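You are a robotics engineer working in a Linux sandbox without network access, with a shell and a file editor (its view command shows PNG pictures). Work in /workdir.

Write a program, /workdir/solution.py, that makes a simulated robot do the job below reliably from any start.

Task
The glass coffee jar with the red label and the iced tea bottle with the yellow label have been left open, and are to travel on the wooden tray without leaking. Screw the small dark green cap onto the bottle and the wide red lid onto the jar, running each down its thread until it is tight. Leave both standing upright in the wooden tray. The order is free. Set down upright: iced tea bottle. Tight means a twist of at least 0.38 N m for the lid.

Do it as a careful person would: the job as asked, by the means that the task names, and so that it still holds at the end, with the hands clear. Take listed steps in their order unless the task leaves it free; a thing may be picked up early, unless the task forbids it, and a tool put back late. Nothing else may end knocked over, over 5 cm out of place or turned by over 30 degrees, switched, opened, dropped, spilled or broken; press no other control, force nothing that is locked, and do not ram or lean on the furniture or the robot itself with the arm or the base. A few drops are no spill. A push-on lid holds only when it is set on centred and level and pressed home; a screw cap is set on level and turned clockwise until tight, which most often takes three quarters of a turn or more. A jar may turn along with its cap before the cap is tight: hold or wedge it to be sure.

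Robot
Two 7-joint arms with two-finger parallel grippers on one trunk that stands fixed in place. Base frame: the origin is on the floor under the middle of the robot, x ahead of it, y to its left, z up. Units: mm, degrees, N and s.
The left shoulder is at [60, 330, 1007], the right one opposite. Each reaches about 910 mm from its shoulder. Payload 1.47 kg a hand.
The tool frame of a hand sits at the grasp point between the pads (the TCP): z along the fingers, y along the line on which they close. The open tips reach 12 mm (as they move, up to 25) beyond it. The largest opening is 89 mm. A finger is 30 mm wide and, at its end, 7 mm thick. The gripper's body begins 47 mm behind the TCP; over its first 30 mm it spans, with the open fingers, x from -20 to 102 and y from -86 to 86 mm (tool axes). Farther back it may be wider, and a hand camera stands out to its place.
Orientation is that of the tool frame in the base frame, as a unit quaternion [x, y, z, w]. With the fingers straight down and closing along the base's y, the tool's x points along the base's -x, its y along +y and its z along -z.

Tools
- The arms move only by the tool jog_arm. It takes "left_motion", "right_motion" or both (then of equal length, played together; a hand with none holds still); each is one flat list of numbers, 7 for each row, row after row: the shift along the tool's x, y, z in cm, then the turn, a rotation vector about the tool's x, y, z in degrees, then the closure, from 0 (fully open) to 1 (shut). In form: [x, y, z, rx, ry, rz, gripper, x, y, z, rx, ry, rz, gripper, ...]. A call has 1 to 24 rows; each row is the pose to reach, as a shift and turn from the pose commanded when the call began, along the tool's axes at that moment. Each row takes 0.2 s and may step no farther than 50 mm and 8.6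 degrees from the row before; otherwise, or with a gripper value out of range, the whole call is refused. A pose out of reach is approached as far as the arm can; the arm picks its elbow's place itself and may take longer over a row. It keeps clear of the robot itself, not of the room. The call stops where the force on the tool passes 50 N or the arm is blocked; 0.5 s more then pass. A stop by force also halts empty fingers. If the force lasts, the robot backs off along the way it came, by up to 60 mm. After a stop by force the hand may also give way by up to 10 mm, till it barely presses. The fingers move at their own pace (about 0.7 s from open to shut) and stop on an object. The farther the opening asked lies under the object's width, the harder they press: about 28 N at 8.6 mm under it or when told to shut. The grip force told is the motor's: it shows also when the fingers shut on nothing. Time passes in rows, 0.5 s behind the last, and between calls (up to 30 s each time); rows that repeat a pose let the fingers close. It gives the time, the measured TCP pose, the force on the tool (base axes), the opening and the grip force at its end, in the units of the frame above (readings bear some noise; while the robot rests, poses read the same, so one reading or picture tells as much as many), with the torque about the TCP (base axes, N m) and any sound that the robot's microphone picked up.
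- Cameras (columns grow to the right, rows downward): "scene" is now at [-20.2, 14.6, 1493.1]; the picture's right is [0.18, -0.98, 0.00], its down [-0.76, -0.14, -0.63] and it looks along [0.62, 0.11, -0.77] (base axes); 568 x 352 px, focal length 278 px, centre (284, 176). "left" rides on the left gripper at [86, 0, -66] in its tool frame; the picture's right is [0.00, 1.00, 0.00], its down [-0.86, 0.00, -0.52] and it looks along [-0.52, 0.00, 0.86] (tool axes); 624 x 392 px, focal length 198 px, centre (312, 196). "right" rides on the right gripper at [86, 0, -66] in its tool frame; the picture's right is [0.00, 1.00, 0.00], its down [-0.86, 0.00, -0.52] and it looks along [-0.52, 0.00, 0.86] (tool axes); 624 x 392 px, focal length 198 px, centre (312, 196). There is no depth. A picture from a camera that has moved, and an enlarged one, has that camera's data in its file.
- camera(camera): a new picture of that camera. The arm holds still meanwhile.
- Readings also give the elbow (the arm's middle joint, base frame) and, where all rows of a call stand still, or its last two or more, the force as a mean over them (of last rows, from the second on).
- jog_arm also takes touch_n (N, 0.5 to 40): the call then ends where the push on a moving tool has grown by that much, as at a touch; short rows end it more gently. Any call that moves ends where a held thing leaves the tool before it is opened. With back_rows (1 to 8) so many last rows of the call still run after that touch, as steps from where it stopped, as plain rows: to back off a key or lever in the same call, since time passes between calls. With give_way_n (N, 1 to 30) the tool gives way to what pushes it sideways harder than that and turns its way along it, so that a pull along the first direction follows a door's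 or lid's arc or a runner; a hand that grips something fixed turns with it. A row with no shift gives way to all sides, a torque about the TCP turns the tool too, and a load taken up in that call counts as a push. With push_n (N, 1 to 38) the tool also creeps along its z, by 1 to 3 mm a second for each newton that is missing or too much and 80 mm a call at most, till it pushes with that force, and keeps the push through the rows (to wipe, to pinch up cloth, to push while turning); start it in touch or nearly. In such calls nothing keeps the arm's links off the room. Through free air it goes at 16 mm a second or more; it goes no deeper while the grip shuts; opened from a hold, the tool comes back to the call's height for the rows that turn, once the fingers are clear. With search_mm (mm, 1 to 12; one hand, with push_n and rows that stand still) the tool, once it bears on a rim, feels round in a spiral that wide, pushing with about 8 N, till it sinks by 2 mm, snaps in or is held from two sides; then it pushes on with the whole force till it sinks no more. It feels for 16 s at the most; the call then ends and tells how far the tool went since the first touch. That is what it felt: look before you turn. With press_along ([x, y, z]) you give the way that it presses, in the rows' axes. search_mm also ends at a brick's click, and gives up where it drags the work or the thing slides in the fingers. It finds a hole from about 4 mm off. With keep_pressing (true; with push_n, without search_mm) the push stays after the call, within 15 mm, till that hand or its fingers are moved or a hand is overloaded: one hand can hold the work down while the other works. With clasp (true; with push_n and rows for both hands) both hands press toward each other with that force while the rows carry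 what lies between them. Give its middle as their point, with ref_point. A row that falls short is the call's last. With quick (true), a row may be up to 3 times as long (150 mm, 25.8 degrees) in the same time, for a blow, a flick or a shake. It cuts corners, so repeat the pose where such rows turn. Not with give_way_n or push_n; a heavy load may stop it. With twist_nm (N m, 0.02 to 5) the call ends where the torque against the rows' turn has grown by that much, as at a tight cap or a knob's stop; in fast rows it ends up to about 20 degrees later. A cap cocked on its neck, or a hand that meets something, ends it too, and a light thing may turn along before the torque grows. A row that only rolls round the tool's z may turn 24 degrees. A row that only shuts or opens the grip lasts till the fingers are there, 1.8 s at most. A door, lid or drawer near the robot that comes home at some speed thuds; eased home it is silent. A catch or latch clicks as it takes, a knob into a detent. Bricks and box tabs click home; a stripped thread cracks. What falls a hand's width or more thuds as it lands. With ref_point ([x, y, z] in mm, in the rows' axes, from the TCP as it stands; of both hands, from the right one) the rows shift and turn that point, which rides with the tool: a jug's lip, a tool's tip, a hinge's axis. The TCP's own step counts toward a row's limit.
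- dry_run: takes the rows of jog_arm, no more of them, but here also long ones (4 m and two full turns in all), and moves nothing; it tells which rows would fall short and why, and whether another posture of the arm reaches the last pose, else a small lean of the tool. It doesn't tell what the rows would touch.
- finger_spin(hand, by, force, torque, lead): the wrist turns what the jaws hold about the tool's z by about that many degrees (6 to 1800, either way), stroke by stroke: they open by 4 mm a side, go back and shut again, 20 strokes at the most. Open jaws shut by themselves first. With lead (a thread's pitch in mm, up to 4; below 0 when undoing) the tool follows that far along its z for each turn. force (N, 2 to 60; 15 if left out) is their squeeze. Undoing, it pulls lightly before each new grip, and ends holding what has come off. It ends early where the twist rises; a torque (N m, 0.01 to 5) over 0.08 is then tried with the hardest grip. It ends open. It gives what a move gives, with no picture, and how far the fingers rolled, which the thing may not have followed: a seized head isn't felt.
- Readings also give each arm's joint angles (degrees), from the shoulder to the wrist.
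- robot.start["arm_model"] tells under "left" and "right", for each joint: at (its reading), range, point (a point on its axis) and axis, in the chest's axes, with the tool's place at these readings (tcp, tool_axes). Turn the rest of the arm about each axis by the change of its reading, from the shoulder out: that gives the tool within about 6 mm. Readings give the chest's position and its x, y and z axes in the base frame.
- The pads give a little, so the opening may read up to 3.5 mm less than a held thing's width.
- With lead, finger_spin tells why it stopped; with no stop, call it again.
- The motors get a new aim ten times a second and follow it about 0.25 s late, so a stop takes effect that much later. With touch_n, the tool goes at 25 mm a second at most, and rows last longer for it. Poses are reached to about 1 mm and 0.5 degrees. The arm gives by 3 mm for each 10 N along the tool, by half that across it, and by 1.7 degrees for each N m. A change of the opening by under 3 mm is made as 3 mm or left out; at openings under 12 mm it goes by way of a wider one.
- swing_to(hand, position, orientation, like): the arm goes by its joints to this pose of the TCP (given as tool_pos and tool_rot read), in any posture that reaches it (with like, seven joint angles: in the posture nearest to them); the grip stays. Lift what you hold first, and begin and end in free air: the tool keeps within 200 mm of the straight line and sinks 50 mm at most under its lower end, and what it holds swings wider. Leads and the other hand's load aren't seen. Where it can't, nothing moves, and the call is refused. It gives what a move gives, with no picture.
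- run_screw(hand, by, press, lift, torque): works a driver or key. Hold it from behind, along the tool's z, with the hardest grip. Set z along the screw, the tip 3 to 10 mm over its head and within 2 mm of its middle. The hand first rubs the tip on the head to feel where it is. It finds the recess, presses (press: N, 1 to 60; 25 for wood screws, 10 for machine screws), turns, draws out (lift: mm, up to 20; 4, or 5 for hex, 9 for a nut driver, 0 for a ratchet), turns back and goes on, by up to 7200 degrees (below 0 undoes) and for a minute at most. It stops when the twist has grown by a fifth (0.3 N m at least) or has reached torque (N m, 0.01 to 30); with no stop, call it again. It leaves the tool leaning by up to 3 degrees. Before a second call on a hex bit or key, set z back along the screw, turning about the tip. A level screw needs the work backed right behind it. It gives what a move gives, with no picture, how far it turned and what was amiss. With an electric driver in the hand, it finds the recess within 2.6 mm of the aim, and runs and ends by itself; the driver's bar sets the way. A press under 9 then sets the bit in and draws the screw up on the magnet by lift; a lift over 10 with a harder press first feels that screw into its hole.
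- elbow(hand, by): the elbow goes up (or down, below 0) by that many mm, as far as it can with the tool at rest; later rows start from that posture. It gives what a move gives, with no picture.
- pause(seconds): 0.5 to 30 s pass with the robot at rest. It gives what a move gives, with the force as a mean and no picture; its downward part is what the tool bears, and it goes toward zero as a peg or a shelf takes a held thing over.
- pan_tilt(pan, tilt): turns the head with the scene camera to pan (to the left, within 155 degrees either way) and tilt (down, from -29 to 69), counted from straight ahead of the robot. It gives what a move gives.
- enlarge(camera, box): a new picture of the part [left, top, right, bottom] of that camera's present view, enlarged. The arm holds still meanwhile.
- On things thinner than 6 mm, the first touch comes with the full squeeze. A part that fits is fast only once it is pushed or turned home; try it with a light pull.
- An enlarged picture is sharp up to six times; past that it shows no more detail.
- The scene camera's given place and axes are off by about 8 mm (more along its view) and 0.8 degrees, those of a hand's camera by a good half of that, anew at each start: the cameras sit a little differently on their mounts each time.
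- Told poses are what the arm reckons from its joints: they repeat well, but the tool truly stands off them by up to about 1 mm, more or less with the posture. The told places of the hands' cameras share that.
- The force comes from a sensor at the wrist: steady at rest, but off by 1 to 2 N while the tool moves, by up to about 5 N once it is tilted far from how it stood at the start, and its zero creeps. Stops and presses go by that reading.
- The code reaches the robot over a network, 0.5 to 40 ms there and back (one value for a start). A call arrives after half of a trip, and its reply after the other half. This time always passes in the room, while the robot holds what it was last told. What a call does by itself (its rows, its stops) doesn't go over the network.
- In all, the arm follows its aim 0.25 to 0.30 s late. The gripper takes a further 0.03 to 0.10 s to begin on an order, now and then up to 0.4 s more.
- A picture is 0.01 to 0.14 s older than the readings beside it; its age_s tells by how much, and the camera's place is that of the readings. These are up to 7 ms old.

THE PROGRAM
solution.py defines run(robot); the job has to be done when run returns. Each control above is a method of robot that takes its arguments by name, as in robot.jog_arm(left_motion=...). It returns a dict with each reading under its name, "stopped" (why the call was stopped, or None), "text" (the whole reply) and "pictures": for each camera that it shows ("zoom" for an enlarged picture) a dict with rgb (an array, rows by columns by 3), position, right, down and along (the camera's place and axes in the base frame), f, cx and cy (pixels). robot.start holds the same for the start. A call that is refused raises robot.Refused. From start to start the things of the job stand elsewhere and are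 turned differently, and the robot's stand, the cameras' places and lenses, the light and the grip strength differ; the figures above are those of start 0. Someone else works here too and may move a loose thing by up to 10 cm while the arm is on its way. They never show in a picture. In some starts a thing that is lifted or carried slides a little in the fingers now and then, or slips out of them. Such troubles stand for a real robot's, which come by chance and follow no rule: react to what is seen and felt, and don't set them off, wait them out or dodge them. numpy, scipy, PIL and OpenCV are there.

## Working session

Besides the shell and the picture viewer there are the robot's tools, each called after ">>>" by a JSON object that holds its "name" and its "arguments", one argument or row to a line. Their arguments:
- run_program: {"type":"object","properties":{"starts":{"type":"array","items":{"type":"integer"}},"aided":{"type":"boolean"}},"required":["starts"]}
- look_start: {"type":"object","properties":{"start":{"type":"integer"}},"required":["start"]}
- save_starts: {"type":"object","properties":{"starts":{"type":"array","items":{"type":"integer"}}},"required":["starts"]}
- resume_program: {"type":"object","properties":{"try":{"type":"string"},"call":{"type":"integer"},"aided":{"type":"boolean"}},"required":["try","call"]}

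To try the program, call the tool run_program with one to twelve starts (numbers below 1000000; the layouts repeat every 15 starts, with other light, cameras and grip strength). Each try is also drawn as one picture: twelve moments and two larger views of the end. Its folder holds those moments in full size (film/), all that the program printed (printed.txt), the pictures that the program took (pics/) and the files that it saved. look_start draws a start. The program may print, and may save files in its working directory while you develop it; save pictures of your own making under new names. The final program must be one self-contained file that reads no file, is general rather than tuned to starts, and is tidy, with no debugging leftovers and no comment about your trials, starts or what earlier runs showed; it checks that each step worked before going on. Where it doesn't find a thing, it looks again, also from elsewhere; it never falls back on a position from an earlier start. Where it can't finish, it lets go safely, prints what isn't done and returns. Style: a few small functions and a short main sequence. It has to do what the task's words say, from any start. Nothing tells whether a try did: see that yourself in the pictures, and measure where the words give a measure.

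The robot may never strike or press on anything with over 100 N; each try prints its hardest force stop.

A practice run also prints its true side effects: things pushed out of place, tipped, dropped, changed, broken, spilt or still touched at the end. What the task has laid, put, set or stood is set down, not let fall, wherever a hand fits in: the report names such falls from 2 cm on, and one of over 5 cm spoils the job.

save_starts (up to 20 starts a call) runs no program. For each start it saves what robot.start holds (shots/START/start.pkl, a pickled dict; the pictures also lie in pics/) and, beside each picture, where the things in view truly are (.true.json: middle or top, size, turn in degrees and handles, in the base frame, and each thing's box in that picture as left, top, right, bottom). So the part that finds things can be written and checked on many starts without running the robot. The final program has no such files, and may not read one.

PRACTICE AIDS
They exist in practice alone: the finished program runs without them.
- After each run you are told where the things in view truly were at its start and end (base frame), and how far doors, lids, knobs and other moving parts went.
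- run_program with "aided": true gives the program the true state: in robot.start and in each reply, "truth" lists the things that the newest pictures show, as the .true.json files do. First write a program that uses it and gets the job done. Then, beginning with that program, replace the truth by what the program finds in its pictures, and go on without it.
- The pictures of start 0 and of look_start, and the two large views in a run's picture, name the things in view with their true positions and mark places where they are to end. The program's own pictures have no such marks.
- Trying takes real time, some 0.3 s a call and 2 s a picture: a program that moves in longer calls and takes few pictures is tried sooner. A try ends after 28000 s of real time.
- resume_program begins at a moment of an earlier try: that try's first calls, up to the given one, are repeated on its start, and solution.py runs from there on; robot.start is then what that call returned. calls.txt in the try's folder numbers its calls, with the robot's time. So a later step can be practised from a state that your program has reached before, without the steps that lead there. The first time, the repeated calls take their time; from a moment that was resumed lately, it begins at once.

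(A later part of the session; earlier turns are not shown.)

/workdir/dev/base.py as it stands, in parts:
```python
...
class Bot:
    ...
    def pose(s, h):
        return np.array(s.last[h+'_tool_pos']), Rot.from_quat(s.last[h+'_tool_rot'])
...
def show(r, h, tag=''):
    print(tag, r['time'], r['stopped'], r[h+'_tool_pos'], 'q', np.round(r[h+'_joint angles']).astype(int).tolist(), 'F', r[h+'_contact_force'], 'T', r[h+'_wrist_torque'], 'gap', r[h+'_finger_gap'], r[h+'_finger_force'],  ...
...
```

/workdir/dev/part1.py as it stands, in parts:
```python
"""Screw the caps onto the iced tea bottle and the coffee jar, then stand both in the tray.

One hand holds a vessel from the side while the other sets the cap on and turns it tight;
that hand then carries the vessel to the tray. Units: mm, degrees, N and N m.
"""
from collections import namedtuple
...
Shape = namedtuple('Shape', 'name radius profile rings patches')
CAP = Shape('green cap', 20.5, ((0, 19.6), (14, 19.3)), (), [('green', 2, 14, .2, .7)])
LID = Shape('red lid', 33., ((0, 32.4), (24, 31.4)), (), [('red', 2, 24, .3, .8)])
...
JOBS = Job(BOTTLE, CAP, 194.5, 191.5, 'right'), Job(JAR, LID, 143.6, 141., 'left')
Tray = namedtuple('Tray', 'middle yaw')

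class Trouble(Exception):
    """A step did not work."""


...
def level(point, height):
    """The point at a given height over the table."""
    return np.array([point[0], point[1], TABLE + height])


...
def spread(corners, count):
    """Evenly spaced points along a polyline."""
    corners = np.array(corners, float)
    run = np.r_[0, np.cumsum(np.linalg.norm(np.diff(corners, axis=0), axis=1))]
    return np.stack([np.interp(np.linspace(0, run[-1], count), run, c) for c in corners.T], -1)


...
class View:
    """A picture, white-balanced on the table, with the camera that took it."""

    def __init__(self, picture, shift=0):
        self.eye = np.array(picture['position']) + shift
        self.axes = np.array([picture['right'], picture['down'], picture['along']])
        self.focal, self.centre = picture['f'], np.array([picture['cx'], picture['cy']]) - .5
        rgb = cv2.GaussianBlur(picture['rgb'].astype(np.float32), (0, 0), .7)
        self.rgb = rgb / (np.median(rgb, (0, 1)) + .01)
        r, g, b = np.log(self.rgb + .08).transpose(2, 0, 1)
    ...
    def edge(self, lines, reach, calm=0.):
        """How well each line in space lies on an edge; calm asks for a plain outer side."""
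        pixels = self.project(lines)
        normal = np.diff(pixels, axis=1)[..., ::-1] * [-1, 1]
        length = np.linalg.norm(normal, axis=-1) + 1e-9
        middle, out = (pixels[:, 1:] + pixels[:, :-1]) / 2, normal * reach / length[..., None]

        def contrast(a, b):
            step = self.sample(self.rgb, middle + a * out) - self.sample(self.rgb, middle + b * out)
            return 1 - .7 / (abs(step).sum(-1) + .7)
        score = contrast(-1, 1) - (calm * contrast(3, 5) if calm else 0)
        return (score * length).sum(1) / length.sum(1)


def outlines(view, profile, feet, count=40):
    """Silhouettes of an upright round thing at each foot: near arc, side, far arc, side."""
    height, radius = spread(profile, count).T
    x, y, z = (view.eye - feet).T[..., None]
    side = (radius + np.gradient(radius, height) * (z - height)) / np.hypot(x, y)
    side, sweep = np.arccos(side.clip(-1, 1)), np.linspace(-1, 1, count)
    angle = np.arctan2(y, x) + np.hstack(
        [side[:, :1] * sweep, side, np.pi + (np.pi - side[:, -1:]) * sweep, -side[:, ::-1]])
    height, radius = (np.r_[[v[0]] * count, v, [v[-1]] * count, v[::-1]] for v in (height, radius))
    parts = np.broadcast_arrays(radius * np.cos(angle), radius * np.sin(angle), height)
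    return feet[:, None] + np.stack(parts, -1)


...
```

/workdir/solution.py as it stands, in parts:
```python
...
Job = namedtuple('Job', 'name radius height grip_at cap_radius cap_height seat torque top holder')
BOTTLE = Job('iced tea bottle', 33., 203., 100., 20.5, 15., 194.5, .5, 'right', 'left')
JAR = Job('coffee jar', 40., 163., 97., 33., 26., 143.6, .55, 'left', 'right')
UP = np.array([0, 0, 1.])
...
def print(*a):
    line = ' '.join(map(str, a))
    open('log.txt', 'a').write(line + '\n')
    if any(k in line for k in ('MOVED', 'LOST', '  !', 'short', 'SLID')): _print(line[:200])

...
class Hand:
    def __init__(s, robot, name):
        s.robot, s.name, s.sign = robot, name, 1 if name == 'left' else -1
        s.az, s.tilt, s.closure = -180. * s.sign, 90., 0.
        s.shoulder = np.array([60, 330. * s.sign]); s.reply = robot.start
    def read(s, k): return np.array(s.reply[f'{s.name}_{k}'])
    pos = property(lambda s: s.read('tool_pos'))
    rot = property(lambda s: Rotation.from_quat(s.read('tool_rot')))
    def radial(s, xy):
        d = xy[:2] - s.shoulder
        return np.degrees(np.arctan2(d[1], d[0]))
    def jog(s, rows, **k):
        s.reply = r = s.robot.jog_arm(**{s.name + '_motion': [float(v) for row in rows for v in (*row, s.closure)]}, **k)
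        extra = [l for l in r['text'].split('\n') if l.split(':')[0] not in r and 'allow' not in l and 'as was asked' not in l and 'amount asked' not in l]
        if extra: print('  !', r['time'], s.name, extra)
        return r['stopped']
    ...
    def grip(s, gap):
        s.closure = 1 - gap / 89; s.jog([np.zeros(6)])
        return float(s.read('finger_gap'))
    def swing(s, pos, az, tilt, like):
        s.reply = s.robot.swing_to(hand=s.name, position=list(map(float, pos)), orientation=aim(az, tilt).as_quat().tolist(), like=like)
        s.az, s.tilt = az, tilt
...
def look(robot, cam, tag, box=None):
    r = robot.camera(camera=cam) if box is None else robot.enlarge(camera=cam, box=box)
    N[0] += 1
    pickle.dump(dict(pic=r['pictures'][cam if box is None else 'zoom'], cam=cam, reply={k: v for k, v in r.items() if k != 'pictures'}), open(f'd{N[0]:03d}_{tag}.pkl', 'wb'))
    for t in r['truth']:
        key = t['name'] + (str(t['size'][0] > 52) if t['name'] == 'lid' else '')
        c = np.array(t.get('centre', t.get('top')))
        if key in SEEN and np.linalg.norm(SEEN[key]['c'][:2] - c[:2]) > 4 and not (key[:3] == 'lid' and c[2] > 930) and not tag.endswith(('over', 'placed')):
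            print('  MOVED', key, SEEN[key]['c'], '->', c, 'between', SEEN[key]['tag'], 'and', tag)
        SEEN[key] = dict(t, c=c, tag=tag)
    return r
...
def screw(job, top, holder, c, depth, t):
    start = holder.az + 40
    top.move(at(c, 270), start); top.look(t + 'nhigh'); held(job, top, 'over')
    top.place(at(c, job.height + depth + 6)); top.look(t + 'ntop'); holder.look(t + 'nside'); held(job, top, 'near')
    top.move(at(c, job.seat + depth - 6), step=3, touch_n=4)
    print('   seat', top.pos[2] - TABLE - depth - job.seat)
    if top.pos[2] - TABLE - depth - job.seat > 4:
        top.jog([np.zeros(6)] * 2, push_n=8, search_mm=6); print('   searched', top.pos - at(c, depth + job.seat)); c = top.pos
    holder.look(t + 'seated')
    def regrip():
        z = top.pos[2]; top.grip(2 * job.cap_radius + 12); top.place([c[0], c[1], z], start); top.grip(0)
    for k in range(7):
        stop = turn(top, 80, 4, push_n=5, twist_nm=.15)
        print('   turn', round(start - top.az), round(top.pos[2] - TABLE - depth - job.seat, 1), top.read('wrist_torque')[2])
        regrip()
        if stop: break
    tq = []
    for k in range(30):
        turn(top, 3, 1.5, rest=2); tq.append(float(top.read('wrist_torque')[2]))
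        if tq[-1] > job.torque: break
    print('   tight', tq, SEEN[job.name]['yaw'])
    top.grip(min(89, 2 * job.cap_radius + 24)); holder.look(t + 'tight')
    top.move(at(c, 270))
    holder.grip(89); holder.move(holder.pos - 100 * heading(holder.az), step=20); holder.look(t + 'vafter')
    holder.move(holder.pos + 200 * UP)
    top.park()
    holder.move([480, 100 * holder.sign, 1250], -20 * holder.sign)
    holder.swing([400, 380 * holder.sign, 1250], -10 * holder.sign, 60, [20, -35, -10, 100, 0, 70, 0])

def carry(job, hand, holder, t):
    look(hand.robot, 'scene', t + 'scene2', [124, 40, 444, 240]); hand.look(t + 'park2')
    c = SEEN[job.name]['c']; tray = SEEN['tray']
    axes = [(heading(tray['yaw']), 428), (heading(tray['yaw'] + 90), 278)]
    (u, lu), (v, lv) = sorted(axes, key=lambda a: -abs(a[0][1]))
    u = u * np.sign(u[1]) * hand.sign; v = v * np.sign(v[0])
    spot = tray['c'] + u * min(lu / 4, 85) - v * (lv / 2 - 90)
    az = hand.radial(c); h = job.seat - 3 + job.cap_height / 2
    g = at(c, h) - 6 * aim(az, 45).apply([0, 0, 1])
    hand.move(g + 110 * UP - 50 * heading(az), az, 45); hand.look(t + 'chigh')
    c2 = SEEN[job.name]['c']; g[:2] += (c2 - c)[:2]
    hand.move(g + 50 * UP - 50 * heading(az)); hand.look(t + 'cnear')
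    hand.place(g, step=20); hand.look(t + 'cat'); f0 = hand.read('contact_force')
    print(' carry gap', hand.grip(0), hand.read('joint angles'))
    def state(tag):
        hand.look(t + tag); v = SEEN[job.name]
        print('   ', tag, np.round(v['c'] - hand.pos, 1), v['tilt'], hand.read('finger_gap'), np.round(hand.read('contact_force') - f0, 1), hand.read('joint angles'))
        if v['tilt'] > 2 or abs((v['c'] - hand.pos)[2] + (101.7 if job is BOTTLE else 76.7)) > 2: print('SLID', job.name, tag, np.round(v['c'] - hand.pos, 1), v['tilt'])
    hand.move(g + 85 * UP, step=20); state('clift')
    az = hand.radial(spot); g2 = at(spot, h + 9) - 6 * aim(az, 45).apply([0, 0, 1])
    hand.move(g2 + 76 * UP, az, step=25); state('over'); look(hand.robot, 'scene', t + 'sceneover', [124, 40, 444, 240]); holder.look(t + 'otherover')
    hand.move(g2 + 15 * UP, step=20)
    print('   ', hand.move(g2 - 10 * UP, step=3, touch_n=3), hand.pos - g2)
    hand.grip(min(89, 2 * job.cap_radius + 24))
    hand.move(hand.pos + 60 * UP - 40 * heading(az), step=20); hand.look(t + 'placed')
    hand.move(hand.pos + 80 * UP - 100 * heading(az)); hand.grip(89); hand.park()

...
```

```bash
cd /workdir && cat > dev/main.py <<'EOF'
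"""Screw the caps onto the iced tea bottle and the coffee jar, then stand both in the tray.

One hand holds a vessel from the side while the other sets the cap on and turns it tight;
that hand then carries the vessel to the tray. Units: mm, degrees, N and N m.
"""
from collections import namedtuple
from dataclasses import dataclass

import cv2
import numpy as np
from scipy.spatial.transform import Rotation

UP = np.array([0., 0., 1.])
TABLE = 900.
WORK_AREA = (550, 0), (280, 440, 0)  # middle and half extent
CLEAR = 270.                         # height at which a hand passes above the vessels
TRAY_SIZE = np.array([460., 310.])
TRAY_FLOOR, TRAY_WALL, TRAY_HANDLE = 9., 45., 62.
OPEN = 89.
FINGER = (15, 51.8, -7), (15, 51.8, 11), (15, 44.5, 11), (-15, 44.5, 11), (-15, 44.5, -25)
HOLD_HEIGHT = 98.
PITCH = 4.
TIGHT, TIGHT_ENOUGH = .55, .43

# profile: (height, radius) from the foot up. rings: heights of label edges.
# patches: (colour, from height, to height, share that rules the thing out, share that fits).
# least: the lowest score that counts as seeing it.
Shape = namedtuple('Shape', 'name radius height profile rings patches least')
CAP = Shape('green cap', 20.5, 15., [(0, 19.8), (14, 19.5)], [], [('green', 2, 14, .2, .7)], .14)
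LID = Shape('red lid', 33., 26., [(0, 32.6), (24, 31.7)], [], [('red', 2, 24, .3, .8)], .17)
BOTTLE = Shape('iced tea bottle', 33., 207.,
               [(2, 29), (12, 32.8), (115, 32.8), (130, 31), (175, 17.8), (202, 17.3)],
               [52.5, 116.5], [('yellow', 30, 110, 0, .05), ('dark', 110, 125, .1, .4)], .3)
JAR = Shape('coffee jar', 40., 167.,
            [(4, 37.5), (12, 39.7), (42, 39.7), (62, 36), (88, 40), (110, 39.3), (120, 36.5),
             (132, 30.5), (162.5, 29.8)],
            [], [('dark', 70, 115, .5, .9), ('yellow', 30, 110, .2, .05)], .17)
Tray = namedtuple('Tray', 'middle yaw')


class Trouble(Exception):
    """A step did not work."""


def need(condition, complaint):
    if not condition:
        raise Trouble(complaint)


# ---------------------------------------------------------------- geometry

def heading(azimuth):
    return np.array([np.cos(np.radians(azimuth)), np.sin(np.radians(azimuth)), 0.])


def yawed(azimuth):
    """Rows: the directions ahead, left and up of something turned to this azimuth."""
    return np.array([heading(azimuth), heading(azimuth + 90), UP])


def aim(azimuth, tilt):
    """The orientation of a hand that points along the azimuth and dips by tilt, camera on top."""
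    ahead = Rotation.from_matrix([[0, 0, 1], [0, -1, 0], [1, 0, 0]])
    return Rotation.from_euler('ZY', [azimuth, tilt], degrees=True) * ahead


def level(point, height):
    """The point at a given height over the table."""
    return np.array([point[0], point[1], TABLE + height])


def apart(a, b):
    return np.linalg.norm((a - b)[..., :2], axis=-1)


def grid(middle, span, step):
    axes = np.meshgrid(*(np.arange(-s, s + step / 2, step) for s in span), indexing='ij')
    return middle + np.stack(axes, -1).reshape(-1, 3)


def spread(corners, count):
    """Evenly spaced points along a polyline."""
    corners = np.array(corners, float)
    run = np.r_[0, np.cumsum(np.linalg.norm(np.diff(corners, axis=0), axis=1))]
    return np.stack([np.interp(np.linspace(0, run[-1], count), run, c) for c in corners.T], -1)


def room(discs, place, azimuth, obstacles):
    """The least gap between obstacles and a hand made of mirrored (ahead, aside, radius) discs."""
    gaps = [apart(place + [ahead, side * aside, 0] @ yawed(azimuth), foot) - radius - shape.radius
            for ahead, aside, radius in discs for side in (1, -1) for shape, foot in obstacles]
    return min(gaps, default=np.inf)


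# ---------------------------------------------------------------- seeing

class View:
    """A picture, white-balanced on the table, with the camera that took it."""

    def __init__(self, picture, shift=0):
        self.eye = np.array(picture['position']) + shift
        self.axes = np.array([picture['right'], picture['down'], picture['along']])
        self.focal, self.centre = picture['f'], np.array([picture['cx'], picture['cy']]) - .5
        rgb = cv2.GaussianBlur(picture['rgb'].astype(np.float32), (0, 0), .7)
        self.rgb = rgb / (np.median(rgb, (0, 1)) + .01)
        r, g, b = np.log(self.rgb + .08).transpose(2, 0, 1)
        red, blue, light = r - g, b - g, (r + g + b) / 3
        self.masks = {'green': (red < -.1) & (red + blue < -.06) & (blue > -.18) & (light < 0),
                      'red': red + np.minimum(blue, 0) > .25,
                      'yellow': (blue < -.3) & (red > -.05) & (red < .08 - .15 * blue),
                      'wood': (red > .07) & (red < .45) & (red - blue > .15) & (light < -.15),
                      'dark': (light < -.3) & (blue > -.25)}

    def project(self, points):
        local = (points - self.eye) @ self.axes.T
        return self.centre + self.focal * local[..., :2] / np.maximum(local[..., 2:], 1)

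    @staticmethod
    def sample(image, pixels, border=cv2.BORDER_REPLICATE):
        parts = np.array_split(pixels.astype(np.float32), len(pixels) // 30000 + 1)
        return np.concatenate([cv2.remap(image, part, None, cv2.INTER_LINEAR, borderMode=border)
                               for part in parts])

    def shows(self, colour, points):
        mask = self.masks[colour].astype(np.float32)
        return self.sample(mask, self.project(points), cv2.BORDER_CONSTANT)

    def edge(self, lines, reach, calm=0.):
        """How well each line in space lies on an edge; calm asks for a plain outer side."""
        pixels = self.project(lines)
        normal = np.diff(pixels, axis=1)[..., ::-1] * [-1, 1]
        length = np.linalg.norm(normal, axis=-1) + 1e-9
        middle, out = (pixels[:, 1:] + pixels[:, :-1]) / 2, normal * reach / length[..., None]

        def contrast(near, far):
            a, b = (self.sample(self.rgb, middle + k * out) for k in (near, far))
            return 1 - .7 / (abs(a - b).sum(-1) + .7)
        score = contrast(-1, 1) - (calm * contrast(3, 5) if calm else 0)
        return (score * length).sum(1) / length.sum(1)


def outlines(view, profile, feet, count=40):
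    """Silhouettes of an upright round thing at each foot: near arc, side, far arc, side."""
    height, radius = spread(profile, count).T
    x, y, z = (view.eye - feet).T[..., None]
    side = (radius + np.gradient(radius, height) * (z - height)) / (np.hypot(x, y) + 1e-9)
    side, sweep = np.arccos(side.clip(-1, 1)), np.linspace(-1, 1, count)
    angle = np.arctan2(y, x) + np.hstack(
        [side[:, :1] * sweep, side, np.pi + (np.pi - side[:, -1:]) * sweep, -side[:, ::-1]])
    height, radius = (np.r_[[v[0]] * count, v, [v[-1]] * count, v[::-1]] for v in (height, radius))
    parts = np.broadcast_arrays(radius * np.cos(angle), radius * np.sin(angle), height)
    return feet[:, None] + np.stack(parts, -1)


def colouring(view, shape, feet):
    """For each foot, from 0 to 1, whether the thing's colours show where they should."""
    k, score = np.arange(40), 1
    radius = .8 * shape.radius * np.sqrt(k * .37 % 1)
    for colour, low, high, wrong, right in shape.patches:
        inside = np.c_[radius * np.cos(k * 2.4), radius * np.sin(k * 2.4), np.linspace(low, high, 40)]
        share = view.shows(colour, feet[:, None] + inside).mean(1)
        score *= np.clip((share - wrong) / (right - wrong), 0, 1)
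    return score


def find(view, shape, guess, span=(130, 130, 0)):
    """The foot of the thing within the span round the guess, or None if it does not show."""
    step = 2 * np.linalg.norm(guess - view.eye) / view.focal
    feet = grid(guess, span, step)
    colour = colouring(view, shape, feet)
    if colour.max() < .5:
        return None
    feet, colour = feet[colour >= .5], colour[colour >= .5]
    for reach in 2.5, 1.2, 1:
        score = view.edge(outlines(view, shape.profile, feet), reach, calm=.7)
        for height in shape.rings:
            ring = outlines(view, [(height, shape.radius), (height + 1, shape.radius)], feet)
            score += .35 * view.edge(ring[:, :ring.shape[1] // 4], reach)
        best = (score * colour).argmax()
        foot, colour = feet[best], 1
        feet, step = grid(foot, np.sign(span) * 2 * step, step / 3), step / 3
    return foot if score[best] * colouring(view, shape, foot[None])[0] > shape.least else None


def find_tray(view, step=5.):
    """The tray, from the part of the table that looks wooden at both foot and rim height."""
    x, y = np.meshgrid(np.arange(350, 1200, step), np.arange(-550, 550, step))
    wood = np.minimum(*(view.shows('wood', np.dstack([x, y, np.full_like(x, TABLE + height)]))
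                        for height in (0, TRAY_WALL)))
    offsets = np.dstack(np.meshgrid(*[np.arange(-320, 321, step)] * 2))
    tray, best = None, .6
    for yaw in range(0, 180, 3):
        beyond = (abs(offsets @ yawed(yaw)[:2, :2].T) - TRAY_SIZE / 2).max(-1)
        inner, outer = beyond < 0, (beyond >= 0) & (beyond < 40)
        score = cv2.filter2D(wood, -1, inner / inner.sum() - outer / outer.sum(),
                             borderType=cv2.BORDER_CONSTANT)
        if score.max() > best:
            at, best = score.argmax(), score.max()
            tray = Tray(level((x.flat[at], y.flat[at]), TRAY_FLOOR), yaw)
    return tray


def camera_shift(view, tcp, orientation):
    """How far a hand's camera is off its told place (tool axes), judged by the open fingers."""
    fingers = [(spread(FINGER, 50) * [1, side, 1])[::side] for side in (1, -1)]
    shift, to_base = np.zeros(3), orientation.as_matrix().T
    for span, step, reach in (18, 1.5, 2.5), (2.4, .4, 1), (.3, .1, 1):
        shifts = grid(shift, [span] * 3, step)
        score = sum(view.edge(tcp + (f - shifts[:, None]) @ to_base, reach) for f in fingers) / 2
        shift = shifts[score.argmax()]
    return shift if score.max() > .45 else None


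# ---------------------------------------------------------------- the robot

class Hand:
    """One arm. Its orientation is kept as an unwrapped azimuth and a tilt (see aim)."""

    def __init__(self, robot, name):
        self.robot, self.name, self.reply = robot, name, robot.start
        self.side = 1 if name == 'left' else -1
        self.shoulder = np.array([60., 330. * self.side, 1007.])
        self.azimuth, self.tilt = -180. * self.side, 90.
        self.opening, self.sideways, self.shift = OPEN, False, np.zeros(3)

    def read(self, what):
        return np.array(self.reply[f'{self.name}_{what}'])

    @property
    def place(self):
        return self.read('tool_pos')

    @property
    def orientation(self):
        return Rotation.from_quat(self.read('tool_rot'))

    def bearing(self, point):
        x, y, _ = point - self.shoulder
        return np.degrees(np.arctan2(y, x))

    def holds(self, shape):
        return self.opening == 0 and abs(self.read('finger_gap') - 2 * shape.radius + 1) < 5

    def jog(self, rows, **options):
        """Play rows of (shift in mm, turn) in the tool's axes. Returns why they stopped, if so."""
        closure = 1 - self.opening / OPEN
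        motion = [float(v) for row in rows for v in (*np.divide(row[:3], 10), *row[3:], closure)]
        self.reply = self.robot.jog_arm(**{f'{self.name}_motion': motion}, **options)
        x, y, z = self.orientation.as_matrix().T
        self.azimuth += (np.degrees(np.arctan2(y[0], -y[1])) - self.azimuth + 180) % 360 - 180
        if self.reply['stopped']:
            self.tilt = np.degrees(np.arctan2(-z[2], x[2]))
        return self.reply['stopped']

    def move(self, place, azimuth=None, tilt=None, step=40., **options):
        """Go straight to a pose. Returns True where touch_n, if given, ended the move."""
        start = np.r_[self.place, self.azimuth, self.tilt]
        goal = np.r_[place, self.azimuth if azimuth is None else azimuth,
                     self.tilt if tilt is None else tilt]
        way = goal - start
        count = int(max(np.linalg.norm(way[:3]) / step, np.linalg.norm(way[3:]) / 7)) + 1
        path = np.linspace(start, goal, count + 1)[1:]
        for poses in np.array_split(path, (count + 23) // 24):
            back = self.orientation.inv()
            rows = [np.r_[back.apply(pose[:3] - self.place),
                          (back * aim(*pose[3:])).as_rotvec(degrees=True)] for pose in poses]
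            self.tilt = poses[-1, 4]
            if self.jog(rows, **options):
                need(options, f'the {self.name} arm was {self.reply["stopped"]}')
                return True
        need(np.linalg.norm(self.place - place) < 10, f'the {self.name} arm fell short')
        return False

    def creep(self, place):
        """Go to a place slowly, minding a touch."""
        need(not self.move(place, step=10, touch_n=6), f'the {self.name} hand met something')

    def settle(self, place, azimuth=None, tilt=None):
        """Go to a pose exactly."""
        for _ in range(4):
            self.move(place, azimuth, tilt)
            if np.linalg.norm(self.place - place) < .6:
                return

    def lower(self, place):
        """Go down toward a place until something firm stops the hand."""
        for _ in range(5):
            before = self.place[2]
            if not self.move(place, step=3, touch_n=3) or before - self.place[2] < 1:
                return

    def grip(self, opening):
        self.opening = min(opening, OPEN)
        self.jog([np.zeros(6)])

    def look(self):
        picture = self.robot.camera(camera=self.name)['pictures'][self.name]
        return View(picture, self.orientation.apply(self.shift))

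    def calibrate(self):
        for tilt in 60, 45, 30:
            self.move(self.place, tilt=tilt)
            shift = camera_shift(self.look(), self.place, self.orientation)
            if shift is not None:
                self.shift = shift
                return
        raise Trouble(f'the {self.name} camera does not show the fingers')

    def swing(self, place, azimuth, tilt, posture):
        self.reply = self.robot.swing_to(hand=self.name, position=[float(v) for v in place],
                                         orientation=aim(azimuth, tilt).as_quat().tolist(), like=posture)
        self.azimuth, self.tilt = azimuth, tilt
        need(not self.reply['stopped'], f'the {self.name} arm was {self.reply["stopped"]}')

    def turn_sideways(self):
        """Take the posture in which the hand reaches a vessel level."""
        self.sideways = True
        self.swing([480, 100 * self.side, 1250], -20 * self.side, 0, [36, -24, 4, 127, -121, 23, 125])

    def rise(self):
        if self.place[2] < TABLE + CLEAR - 5:
            self.move(level(self.place, CLEAR))

    def park(self):
        """Rise and go to the side, out of the head camera's view and the other arm's way."""
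        self.rise()
        home = [400, 380 * self.side, 1250], -10 * self.side, 60
        if self.sideways:
            self.move([480, 100 * self.side, 1250], -20 * self.side, 0)
            self.swing(*home, [20, -35, -10, 100, 0, 70, 0])
            self.sideways = False
        else:
            self.move(*home)


@dataclass(eq=False)
class Job:
    vessel: Shape
    cap: Shape
    seat: float   # height of the cap's rim when it is set on
    home: float   # and when it is run down
    top: Hand
    holder: Hand
    closed: bool = False
    in_tray: bool = False

    @property
    def mark(self):
        """What the vessel is best recognised by, and the height of that over the table."""
        return (self.cap, self.home + TRAY_FLOOR * self.in_tray) if self.closed else (self.vessel, 0)


class Bench:
    """The robot's two hands, its head camera and the two vessels to be dealt with."""

    def __init__(self, robot):
        self.robot = robot
        self.hands = left, right = Hand(robot, 'left'), Hand(robot, 'right')
        self.jobs = Job(BOTTLE, CAP, 194.5, 191.5, right, left), Job(JAR, LID, 143.6, 141., left, right)

    def look(self):
        return View(self.robot.camera(camera='scene')['pictures']['scene'])

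    def survey(self, search):
        """Search the head camera's picture; failing that, look from elsewhere with the hands."""
        found = search(self.look())
        for hand in self.hands:
            if found is None and hand.opening:
                for x, y in (450, 200), (600, 200), (450, 0):
                    if found is None:
                        hand.move([x, y * hand.side, 1280], -20 * hand.side, 45)
                        found = search(hand.look())
                hand.park()
        return found

    def locate(self, shape, height=0):
        middle, span = WORK_AREA
        foot = self.survey(lambda view: find(view, shape, level(middle, height), span))
        need(foot is not None, f'the {shape.name} is nowhere to be seen')
        return foot

    def vessels(self, view, but=None):
        """(shape, place) of the vessels that show in a view."""
        middle, span = WORK_AREA
        found = [(job.vessel, find(view, job.mark[0], level(middle, job.mark[1]), span))
                 for job in self.jobs if job is not but]
        return [(shape, place) for shape, place in found if place is not None]


def confirm(view, shape, foot, within):
    """The thing's exact foot in a closer view, provided that it is still about there."""
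    seen = find(view, shape, foot)
    need(seen is not None and apart(seen, foot) < within, f'the {shape.name} is not where it was')
    return seen


def retry(step, bench, job, tries):
    """Run a step until it works. Each step clears up after itself."""
    for left in reversed(range(tries)):
        try:
            return step(bench, job)
        except (Trouble, bench.robot.Refused) as trouble:
            if not left:
                raise Trouble(trouble) from None
            print(f'{job.vessel.name}: {trouble}; trying again')


# ---------------------------------------------------------------- closing a vessel

def grasp_depth(cap):
    """The TCP's height over a cap's rim when the fingertips end just above that rim."""
    return np.sqrt(55 ** 2 - (cap.radius - 9) ** 2) - 27


def pick_cap(bench, job):
    """Take the cap from above. Returns the place and azimuth of the grasp."""
    hand, cap = job.top, job.cap
    opening = min(2 * cap.radius + 24, OPEN)
    discs = (0, 20, 36), (0, opening / 2 + 30, 12), (60, 0, 10), (95, 0, 18)
    foot, vessels = bench.locate(cap), bench.vessels(bench.look())
    straight = hand.bearing(foot)
    azimuth = max(straight + np.arange(-150, 151, 10),
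                  key=lambda a: min(room(discs, foot, a, vessels), 45) - .03 * abs(a - straight))
    try:
        hand.grip(opening)
        hand.move(level(foot, CLEAR), azimuth, 90)
        foot = confirm(hand.look(), cap, foot, 45)
        hand.move(level(foot, CLEAR))
        hand.creep(level(foot, 70))
        grasp = level(confirm(hand.look(), cap, foot, 10), grasp_depth(cap))
        hand.settle(level(grasp, 60))
        hand.creep(grasp)
        hand.settle(grasp)
        hand.grip(0)
        need(hand.holds(cap), f'the fingers missed the {cap.name}')
        hand.rise()
        return grasp, azimuth
    except Trouble:
        hand.grip(opening)
        hand.park()
        raise


def put_back(hand, cap, grasp, azimuth):
    hand.move(level(grasp, CLEAR), azimuth, 90)
    hand.lower(grasp - 8 * UP)
    hand.grip(2 * cap.radius + 24)


def side_azimuth(hand, foot, obstacles):
    """The direction from which to reach a vessel: past the other one, with the elbow still bent."""
    discs = [(ahead - back, aside, radius) for back in (0, 50, 100) for ahead, aside, radius in
             ((0, 52, 14), (-30, 62, 14), (-60, 74, 14), (-85, 25, 38), (-130, 20, 38), (-180, 10, 45))]

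    def merit(slant):
        azimuth = hand.bearing(foot) + hand.side * slant
        overreach = max(apart(foot - 347 * heading(azimuth), hand.shoulder) - 555, 0)
        return min(room(discs, foot, azimuth, obstacles), 18) - .25 * abs(slant - 35) - overreach
    return hand.bearing(foot) + hand.side * max(range(15, 76, 5), key=merit)


def hold_vessel(bench, job):
    """Grip the standing vessel level, with its axis at the TCP."""
    hand, vessel = job.holder, job.vessel
    foot = bench.locate(vessel)
    azimuth = side_azimuth(hand, foot, bench.vessels(bench.look(), but=job))
    ahead = heading(azimuth)
    try:
        hand.grip(OPEN)
        hand.turn_sideways()
        hand.move(level(foot, CLEAR) - 100 * ahead, azimuth, 20)
        foot = confirm(hand.look(), vessel, foot, 45)
        hand.move(level(foot, CLEAR) - 100 * ahead, azimuth, 0)
        for back in 100, 55:
            hand.creep(level(foot, HOLD_HEIGHT) - back * ahead)
            foot = confirm(hand.look(), vessel, foot, 12)
        hand.settle(level(foot, HOLD_HEIGHT) - 55 * ahead, azimuth)
        hand.creep(level(foot, HOLD_HEIGHT))
        hand.settle(level(foot, HOLD_HEIGHT))
        hand.grip(0)
        need(hand.holds(vessel), f'the fingers missed the {vessel.name}')
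    except Trouble:
        release_vessel(hand, foot)
        raise


def release_vessel(hand, foot):
    hand.grip(OPEN)
    if hand.place[2] < TABLE + CLEAR - 20 and apart(hand.place, foot) < 95:
        hand.move(level(foot, HOLD_HEIGHT) - 100 * heading(hand.azimuth), step=20)
    hand.park()


def set_cap_on(job, azimuth):
    """Seat the held cap on the neck, feeling for it if need be. Returns the middle of its rim."""
    hand, cap, neck = job.top, job.cap, job.holder.place
    hand.move(level(neck, CLEAR), azimuth, 90)
    rim = find(hand.look(), cap, hand.place - grasp_depth(cap) * UP, (9, 9, 9))
    need(hand.holds(cap) and rim is not None, f'the {cap.name} is out of the fingers')
    offset = rim - hand.place
    hand.settle(level(neck, job.vessel.height + 4) - offset)
    hand.lower(level(neck, job.seat - 6) - offset)
    for width in 5, 9:
        if hand.place[2] + offset[2] > TABLE + job.seat + 4:
            hand.jog([np.zeros(6)] * 2, push_n=8, search_mm=width)
    need(abs(hand.place[2] + offset[2] - TABLE - job.seat) < 4.5, f'the {cap.name} does not seat')
    return hand.place + offset


def regrip(job, rim, azimuth):
    """Take a new grip on the seated cap. Returns the twist that the empty hand reads."""
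    hand = job.top
    hand.grip(2 * job.cap.radius + 12)
    hand.settle(rim + grasp_depth(job.cap) * UP, azimuth, 90)
    zero = hand.read('wrist_torque')[2]
    hand.grip(0)
    need(hand.holds(job.cap), f'the fingers lost the {job.cap.name}')
    return zero


def run_down(job, rim, azimuth):
    """Turn the cap clockwise in brisk strokes until it drags. Returns where its rim then is."""
    for _ in range(8):
        regrip(job, rim, azimuth)
        drags = job.top.jog([(0, 0, 0, 0, 0, a) for a in range(4, 81, 4)], push_n=5, twist_nm=.15)
        rim = level(rim, max(rim[2] - TABLE - PITCH * (azimuth - job.top.azimuth) / 360, job.home))
        if drags:
            return rim
    raise Trouble(f'the {job.cap.name} turns without catching')


def tighten(job, rim, azimuth, step=1.5):
    """Turn on in small steps, reading the twist at rest, until the cap is tight."""
    for _ in range(4):
        zero, twist = regrip(job, rim, azimuth), 0
        while twist < TIGHT and azimuth - job.top.azimuth < 70:
            need(not job.top.jog([(0, 0, PITCH * step / 360, 0, 0, step)] * 3), 'the turn was stopped')
            twist = max(twist, job.top.read('wrist_torque')[2] - zero)
        if twist > TIGHT_ENOUGH:
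            return
    raise Trouble(f'the {job.cap.name} does not get tight')


def leave_cap(hand, cap):
    """Pull lightly and let go if the cap is fast on its neck. Returns whether it is."""
    start = hand.place
    fast = hand.holds(cap) and hand.move(start + 24 * UP, step=2, touch_n=4)
    if fast or not hand.holds(cap):
        hand.grip(2 * cap.radius + 24)
    return fast


def close(bench, job):
    top, holder = job.top, job.holder
    origin = retry(pick_cap, bench, job, 3)
    try:
        top.move([420, 400 * top.side, 1200], 0)
        retry(hold_vessel, bench, job, 3)
        azimuth = holder.azimuth + 40
        try:
            tighten(job, run_down(job, set_cap_on(job, azimuth), azimuth), azimuth)
        finally:
            fast = leave_cap(top, job.cap)
        need(fast, f'the {job.cap.name} came off again')
        job.closed = True
    finally:
        top.park()
        if holder.sideways:
            release_vessel(holder, holder.place)
        if top.holds(job.cap):
            put_back(top, job.cap, *origin)
            top.park()


# ---------------------------------------------------------------- into the tray

def passing(start, ends, obstacles):
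    """For the straight way to each end, the least distance to the side of an obstacle."""
    ways = np.linspace(start, ends, 30)
    return np.min([np.full(len(ends), 200)]
                  + [apart(ways, foot).min(0) - shape.radius for shape, foot in obstacles], 0)


def tray_spot(tray, hand, start, obstacles):
    """A place on the tray's floor near the hand's shoulder, clear of the walls and obstacles."""
    spots = tray.middle + grid(0, (120, 60, 0), 10) @ yawed(tray.yaw)
    merit = (3 * np.minimum(passing(spots, spots, obstacles), 115)
             + 3 * np.minimum(passing(start, spots, obstacles), 60) - apart(spots, hand.shoulder))
    return spots[merit.argmax()]


def stands_in(tray, place, radius):
    return (abs(yawed(tray.yaw) @ (place - tray.middle))[:2] < TRAY_SIZE / 2 - radius).all()


def carry(bench, job):
    """Lift the closed vessel by its cap and stand it in the tray."""
    hand, cap = job.top, job.cap
    rim, others = bench.locate(*job.mark), bench.vessels(bench.look(), but=job)
    tray = bench.survey(find_tray)
    need(tray, 'the tray is nowhere to be seen')

    def over(foot, lift=0.):
        """The hand's pose for the vessel at this foot."""
        azimuth = hand.bearing(foot)
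        return foot + (job.home + cap.height / 2 + 4 + lift) * UP - 4 * heading(azimuth), azimuth, 45
    try:
        hand.grip(2 * cap.radius + 24)
        for lift, within in (110, 45), (50, 10):
            place, azimuth, tilt = over(rim - job.mark[1] * UP + TRAY_FLOOR * job.in_tray * UP, lift)
            hand.move(place - 50 * heading(azimuth), azimuth, tilt)
            view = hand.look()
            rim, tray = confirm(view, cap, rim, within), find_tray(view) or tray
        foot = rim - job.home * UP
        hand.creep(over(foot)[0])
        empty = hand.read('contact_force')[2]
        hand.grip(0)
        need(hand.holds(cap), f'the fingers missed the {cap.name}')
        for _ in range(3):
            spot = tray_spot(tray, hand, hand.place, others)
            blocked = passing(hand.place, spot[None], others)[0] < job.vessel.radius + 15
            height = 20 + (max(shape.height for shape, _ in others) + TRAY_FLOOR if blocked else TRAY_HANDLE)
            hand.move(level(hand.place, over(level(foot, height))[0][2] - TABLE), step=20)
            need(empty - hand.read('contact_force')[2] > 2, f'the {job.vessel.name} did not come along')
            foot = spot
            hand.move(*over(level(spot, height)), step=25)
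            tray = find_tray(hand.look()) or find_tray(bench.look()) or tray
            if stands_in(tray, spot, 75):
                break
        hand.lower(over(spot, -12)[0])
        need(abs(hand.place[2] - over(spot)[0][2]) < 15, f'the {job.vessel.name} is not on the floor of the tray')
    finally:
        if hand.holds(cap):
            hand.lower(level(hand.place, job.home - 10))
        hand.grip(2 * cap.radius + 24)
        hand.move(hand.place + 60 * UP - 40 * heading(hand.azimuth), step=20)
        view = hand.look()
        hand.move(hand.place + 60 * UP - 100 * heading(hand.azimuth))
        hand.park()
    confirm(view, cap, spot + job.home * UP, 15)
    job.in_tray = True


def check(bench, job):
    """Look whether the vessel, with its cap on, still stands in the tray."""
    tray = bench.survey(find_tray)
    job.in_tray = bool(tray) and stands_in(tray, bench.locate(*job.mark), 20)


def run(robot):
    bench = Bench(robot)
    robot.pan_tilt(pan=0, tilt=48)
    for hand in bench.hands:
        hand.move([330, 300 * hand.side, 1270])
        hand.park()
        hand.calibrate()
    for job in bench.jobs:
        try:
            retry(close, bench, job, 3)
            retry(carry, bench, job, 4)
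        except Trouble as trouble:
            print(f'{job.vessel.name}: {trouble}')
    for job in bench.jobs:
        if job.in_tray:
            check(bench, job)
        print(job.vessel.name, 'closed' if job.closed else 'NOT closed', 'in the tray' if job.in_tray else 'NOT in the tray')
EOF
cat > dev/wrap.py <<'EOF'


# ======================= DEV ONLY =======================
import pickle as _pk
_N = [0]; _T = {}
np.set_printoptions(precision=1, suppress=True, linewidth=200)
def _log(*a): open('log.txt', 'a').write(' '.join(map(str, a)) + '\n')
class _Robot:
    def __init__(s, r): s.r = r; s.start = r.start; s.Refused = r.Refused; s.n = 0
    def __getattr__(s, name):
        def call(**k):
            s.n += 1; r = getattr(s.r, name)(**k)
            for t in r.get('truth', []):
                key = {'iced tea bottle': 'iced tea bottle', 'coffee jar': 'coffee jar', 'tray': 'tray'}.get(t['name']) or (t['name'] == 'lid' and ('red lid' if t['size'][0] > 52 else 'green cap'))
                if key: _T[key] = t
            if name == 'camera':
                _N[0] += 1
                import sys
                tag = sys._getframe(2).f_code.co_name
                _pk.dump(dict(pic=r['pictures'][k['camera']], cam=k['camera'], reply={a: b for a, b in r.items() if a != 'pictures'}), open(f'd{_N[0]:03d}_{tag}.pkl', 'wb'))
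                _log(f'#{s.n} picture d{_N[0]:03d}', k['camera'], tag)
            else:
                extra = [l[:150] for l in r['text'].split('\n') if l.split(':')[0] not in r and 'allow' not in l]
                h = 'left' if 'left_motion' in k or k.get('hand') == 'left' else 'right'
                o = {a: b for a, b in k.items() if not a.endswith('motion') and a not in ('position', 'orientation', 'like')}
                _log(f'#{s.n} t={r["time"]}', name[:3], h[0], len(k.get(h + '_motion', [])) // 7, o or '', np.array(r[h + '_tool_pos']), 'F', np.array(r[h + '_contact_force']), 'T', r[h + '_wrist_torque'][2], 'gap', r[h + '_finger_gap'], r[h + '_finger_force'], extra or '')
            return r
        return call
_find = find
def find(view, shape, guess, span=(130, 130, 0)):
    keep = shape.least
    foot = _find(view, shape, guess, span)
    q = None
    if foot is not None:
        f = foot[None]; q = view.edge(outlines(view, shape.profile, f), 1, .7)
        for h in shape.rings: q += .35 * view.edge(outlines(view, [(h, shape.radius), (h + 1, shape.radius)], f)[:, :40], 1)
        q = (round(float(q[0]), 2), round(float(colouring(view, shape, f)[0]), 2))
    t = _T.get(shape.name)
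    _log('   FIND', shape.name, foot, q, 'shift', None if foot is None else foot - guess, '' if t is None or foot is None else f'ERR {foot - np.r_[t["centre"][:2], t["foot_top_z"][0]]}')
    return foot
_find_tray = find_tray
def find_tray(view):
    tray = _find_tray(view); _log('   TRAY', tray); return tray
def _traced(fn):
    def g(*a, **k):
        _log('>>', fn.__name__)
        try: return fn(*a, **k)
        except Exception as e: _log('!!', fn.__name__, repr(e)); raise
    g.__name__ = fn.__name__
    return g
for _n in 'pick_cap hold_vessel set_cap_on run_down tighten leave_cap carry put_back release_vessel check'.split(): globals()[_n] = _traced(globals()[_n])
_run = run
def run(robot): _run(_Robot(robot))
EOF
cat dev/main.py dev/wrap.py > solution.py && python3 -c "import solution"
```

```text
(no output)
```

>>> {"name": "run_program", "arguments": {
  "starts": [5],
  "aided": true
}}

```text
start 5: the program ran to its end; ended at 393 s after 272 calls; force stops 0; side effects: none; picture: runs/014_start5/film.png
truly, at the start (base frame, mm): iced tea bottle middle [557.0, -110.0, 1001.0], turned -147.0 degrees; coffee jar middle [529.0, 20.0, 981.0], turned -174.0 degrees; tray top [817.0, -90.0, 909.0], turned -91.0 degrees; lid middle [543.0, 170.0, 913.0], turned -90.0 degrees; lid middle [440.0, -270.0, 907.0], turned -90.0 degrees; sponge middle [650.0, 310.0, 916.0]
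truly, at the end (base frame, mm): iced tea bottle middle [757.0, -216.0, 1010.0], turned -164.0 degrees; coffee jar middle [762.0, 37.0, 990.0], turned -165.0 degrees; tray top [817.0, -90.0, 909.0], turned -91.0 degrees; lid middle [757.0, -216.0, 1108.0], turned 23.0 degrees; sponge middle [650.0, 310.0, 916.0]
truly, parts that move: spray bottle trigger turns from 0 (shut) to 20 (open) degrees: -0 at the start, -0 to -0 on the way, -0 at the end
coffee jar: it found no way there; nothing moved; trying again
coffee jar: the red lid is not where it was; trying again
coffee jar: the red lid is not where it was; trying again
coffee jar: the red lid is not where it was; trying again
coffee jar: the red lid is not where it was
iced tea bottle closed in the tray
coffee jar closed NOT in the tray
```

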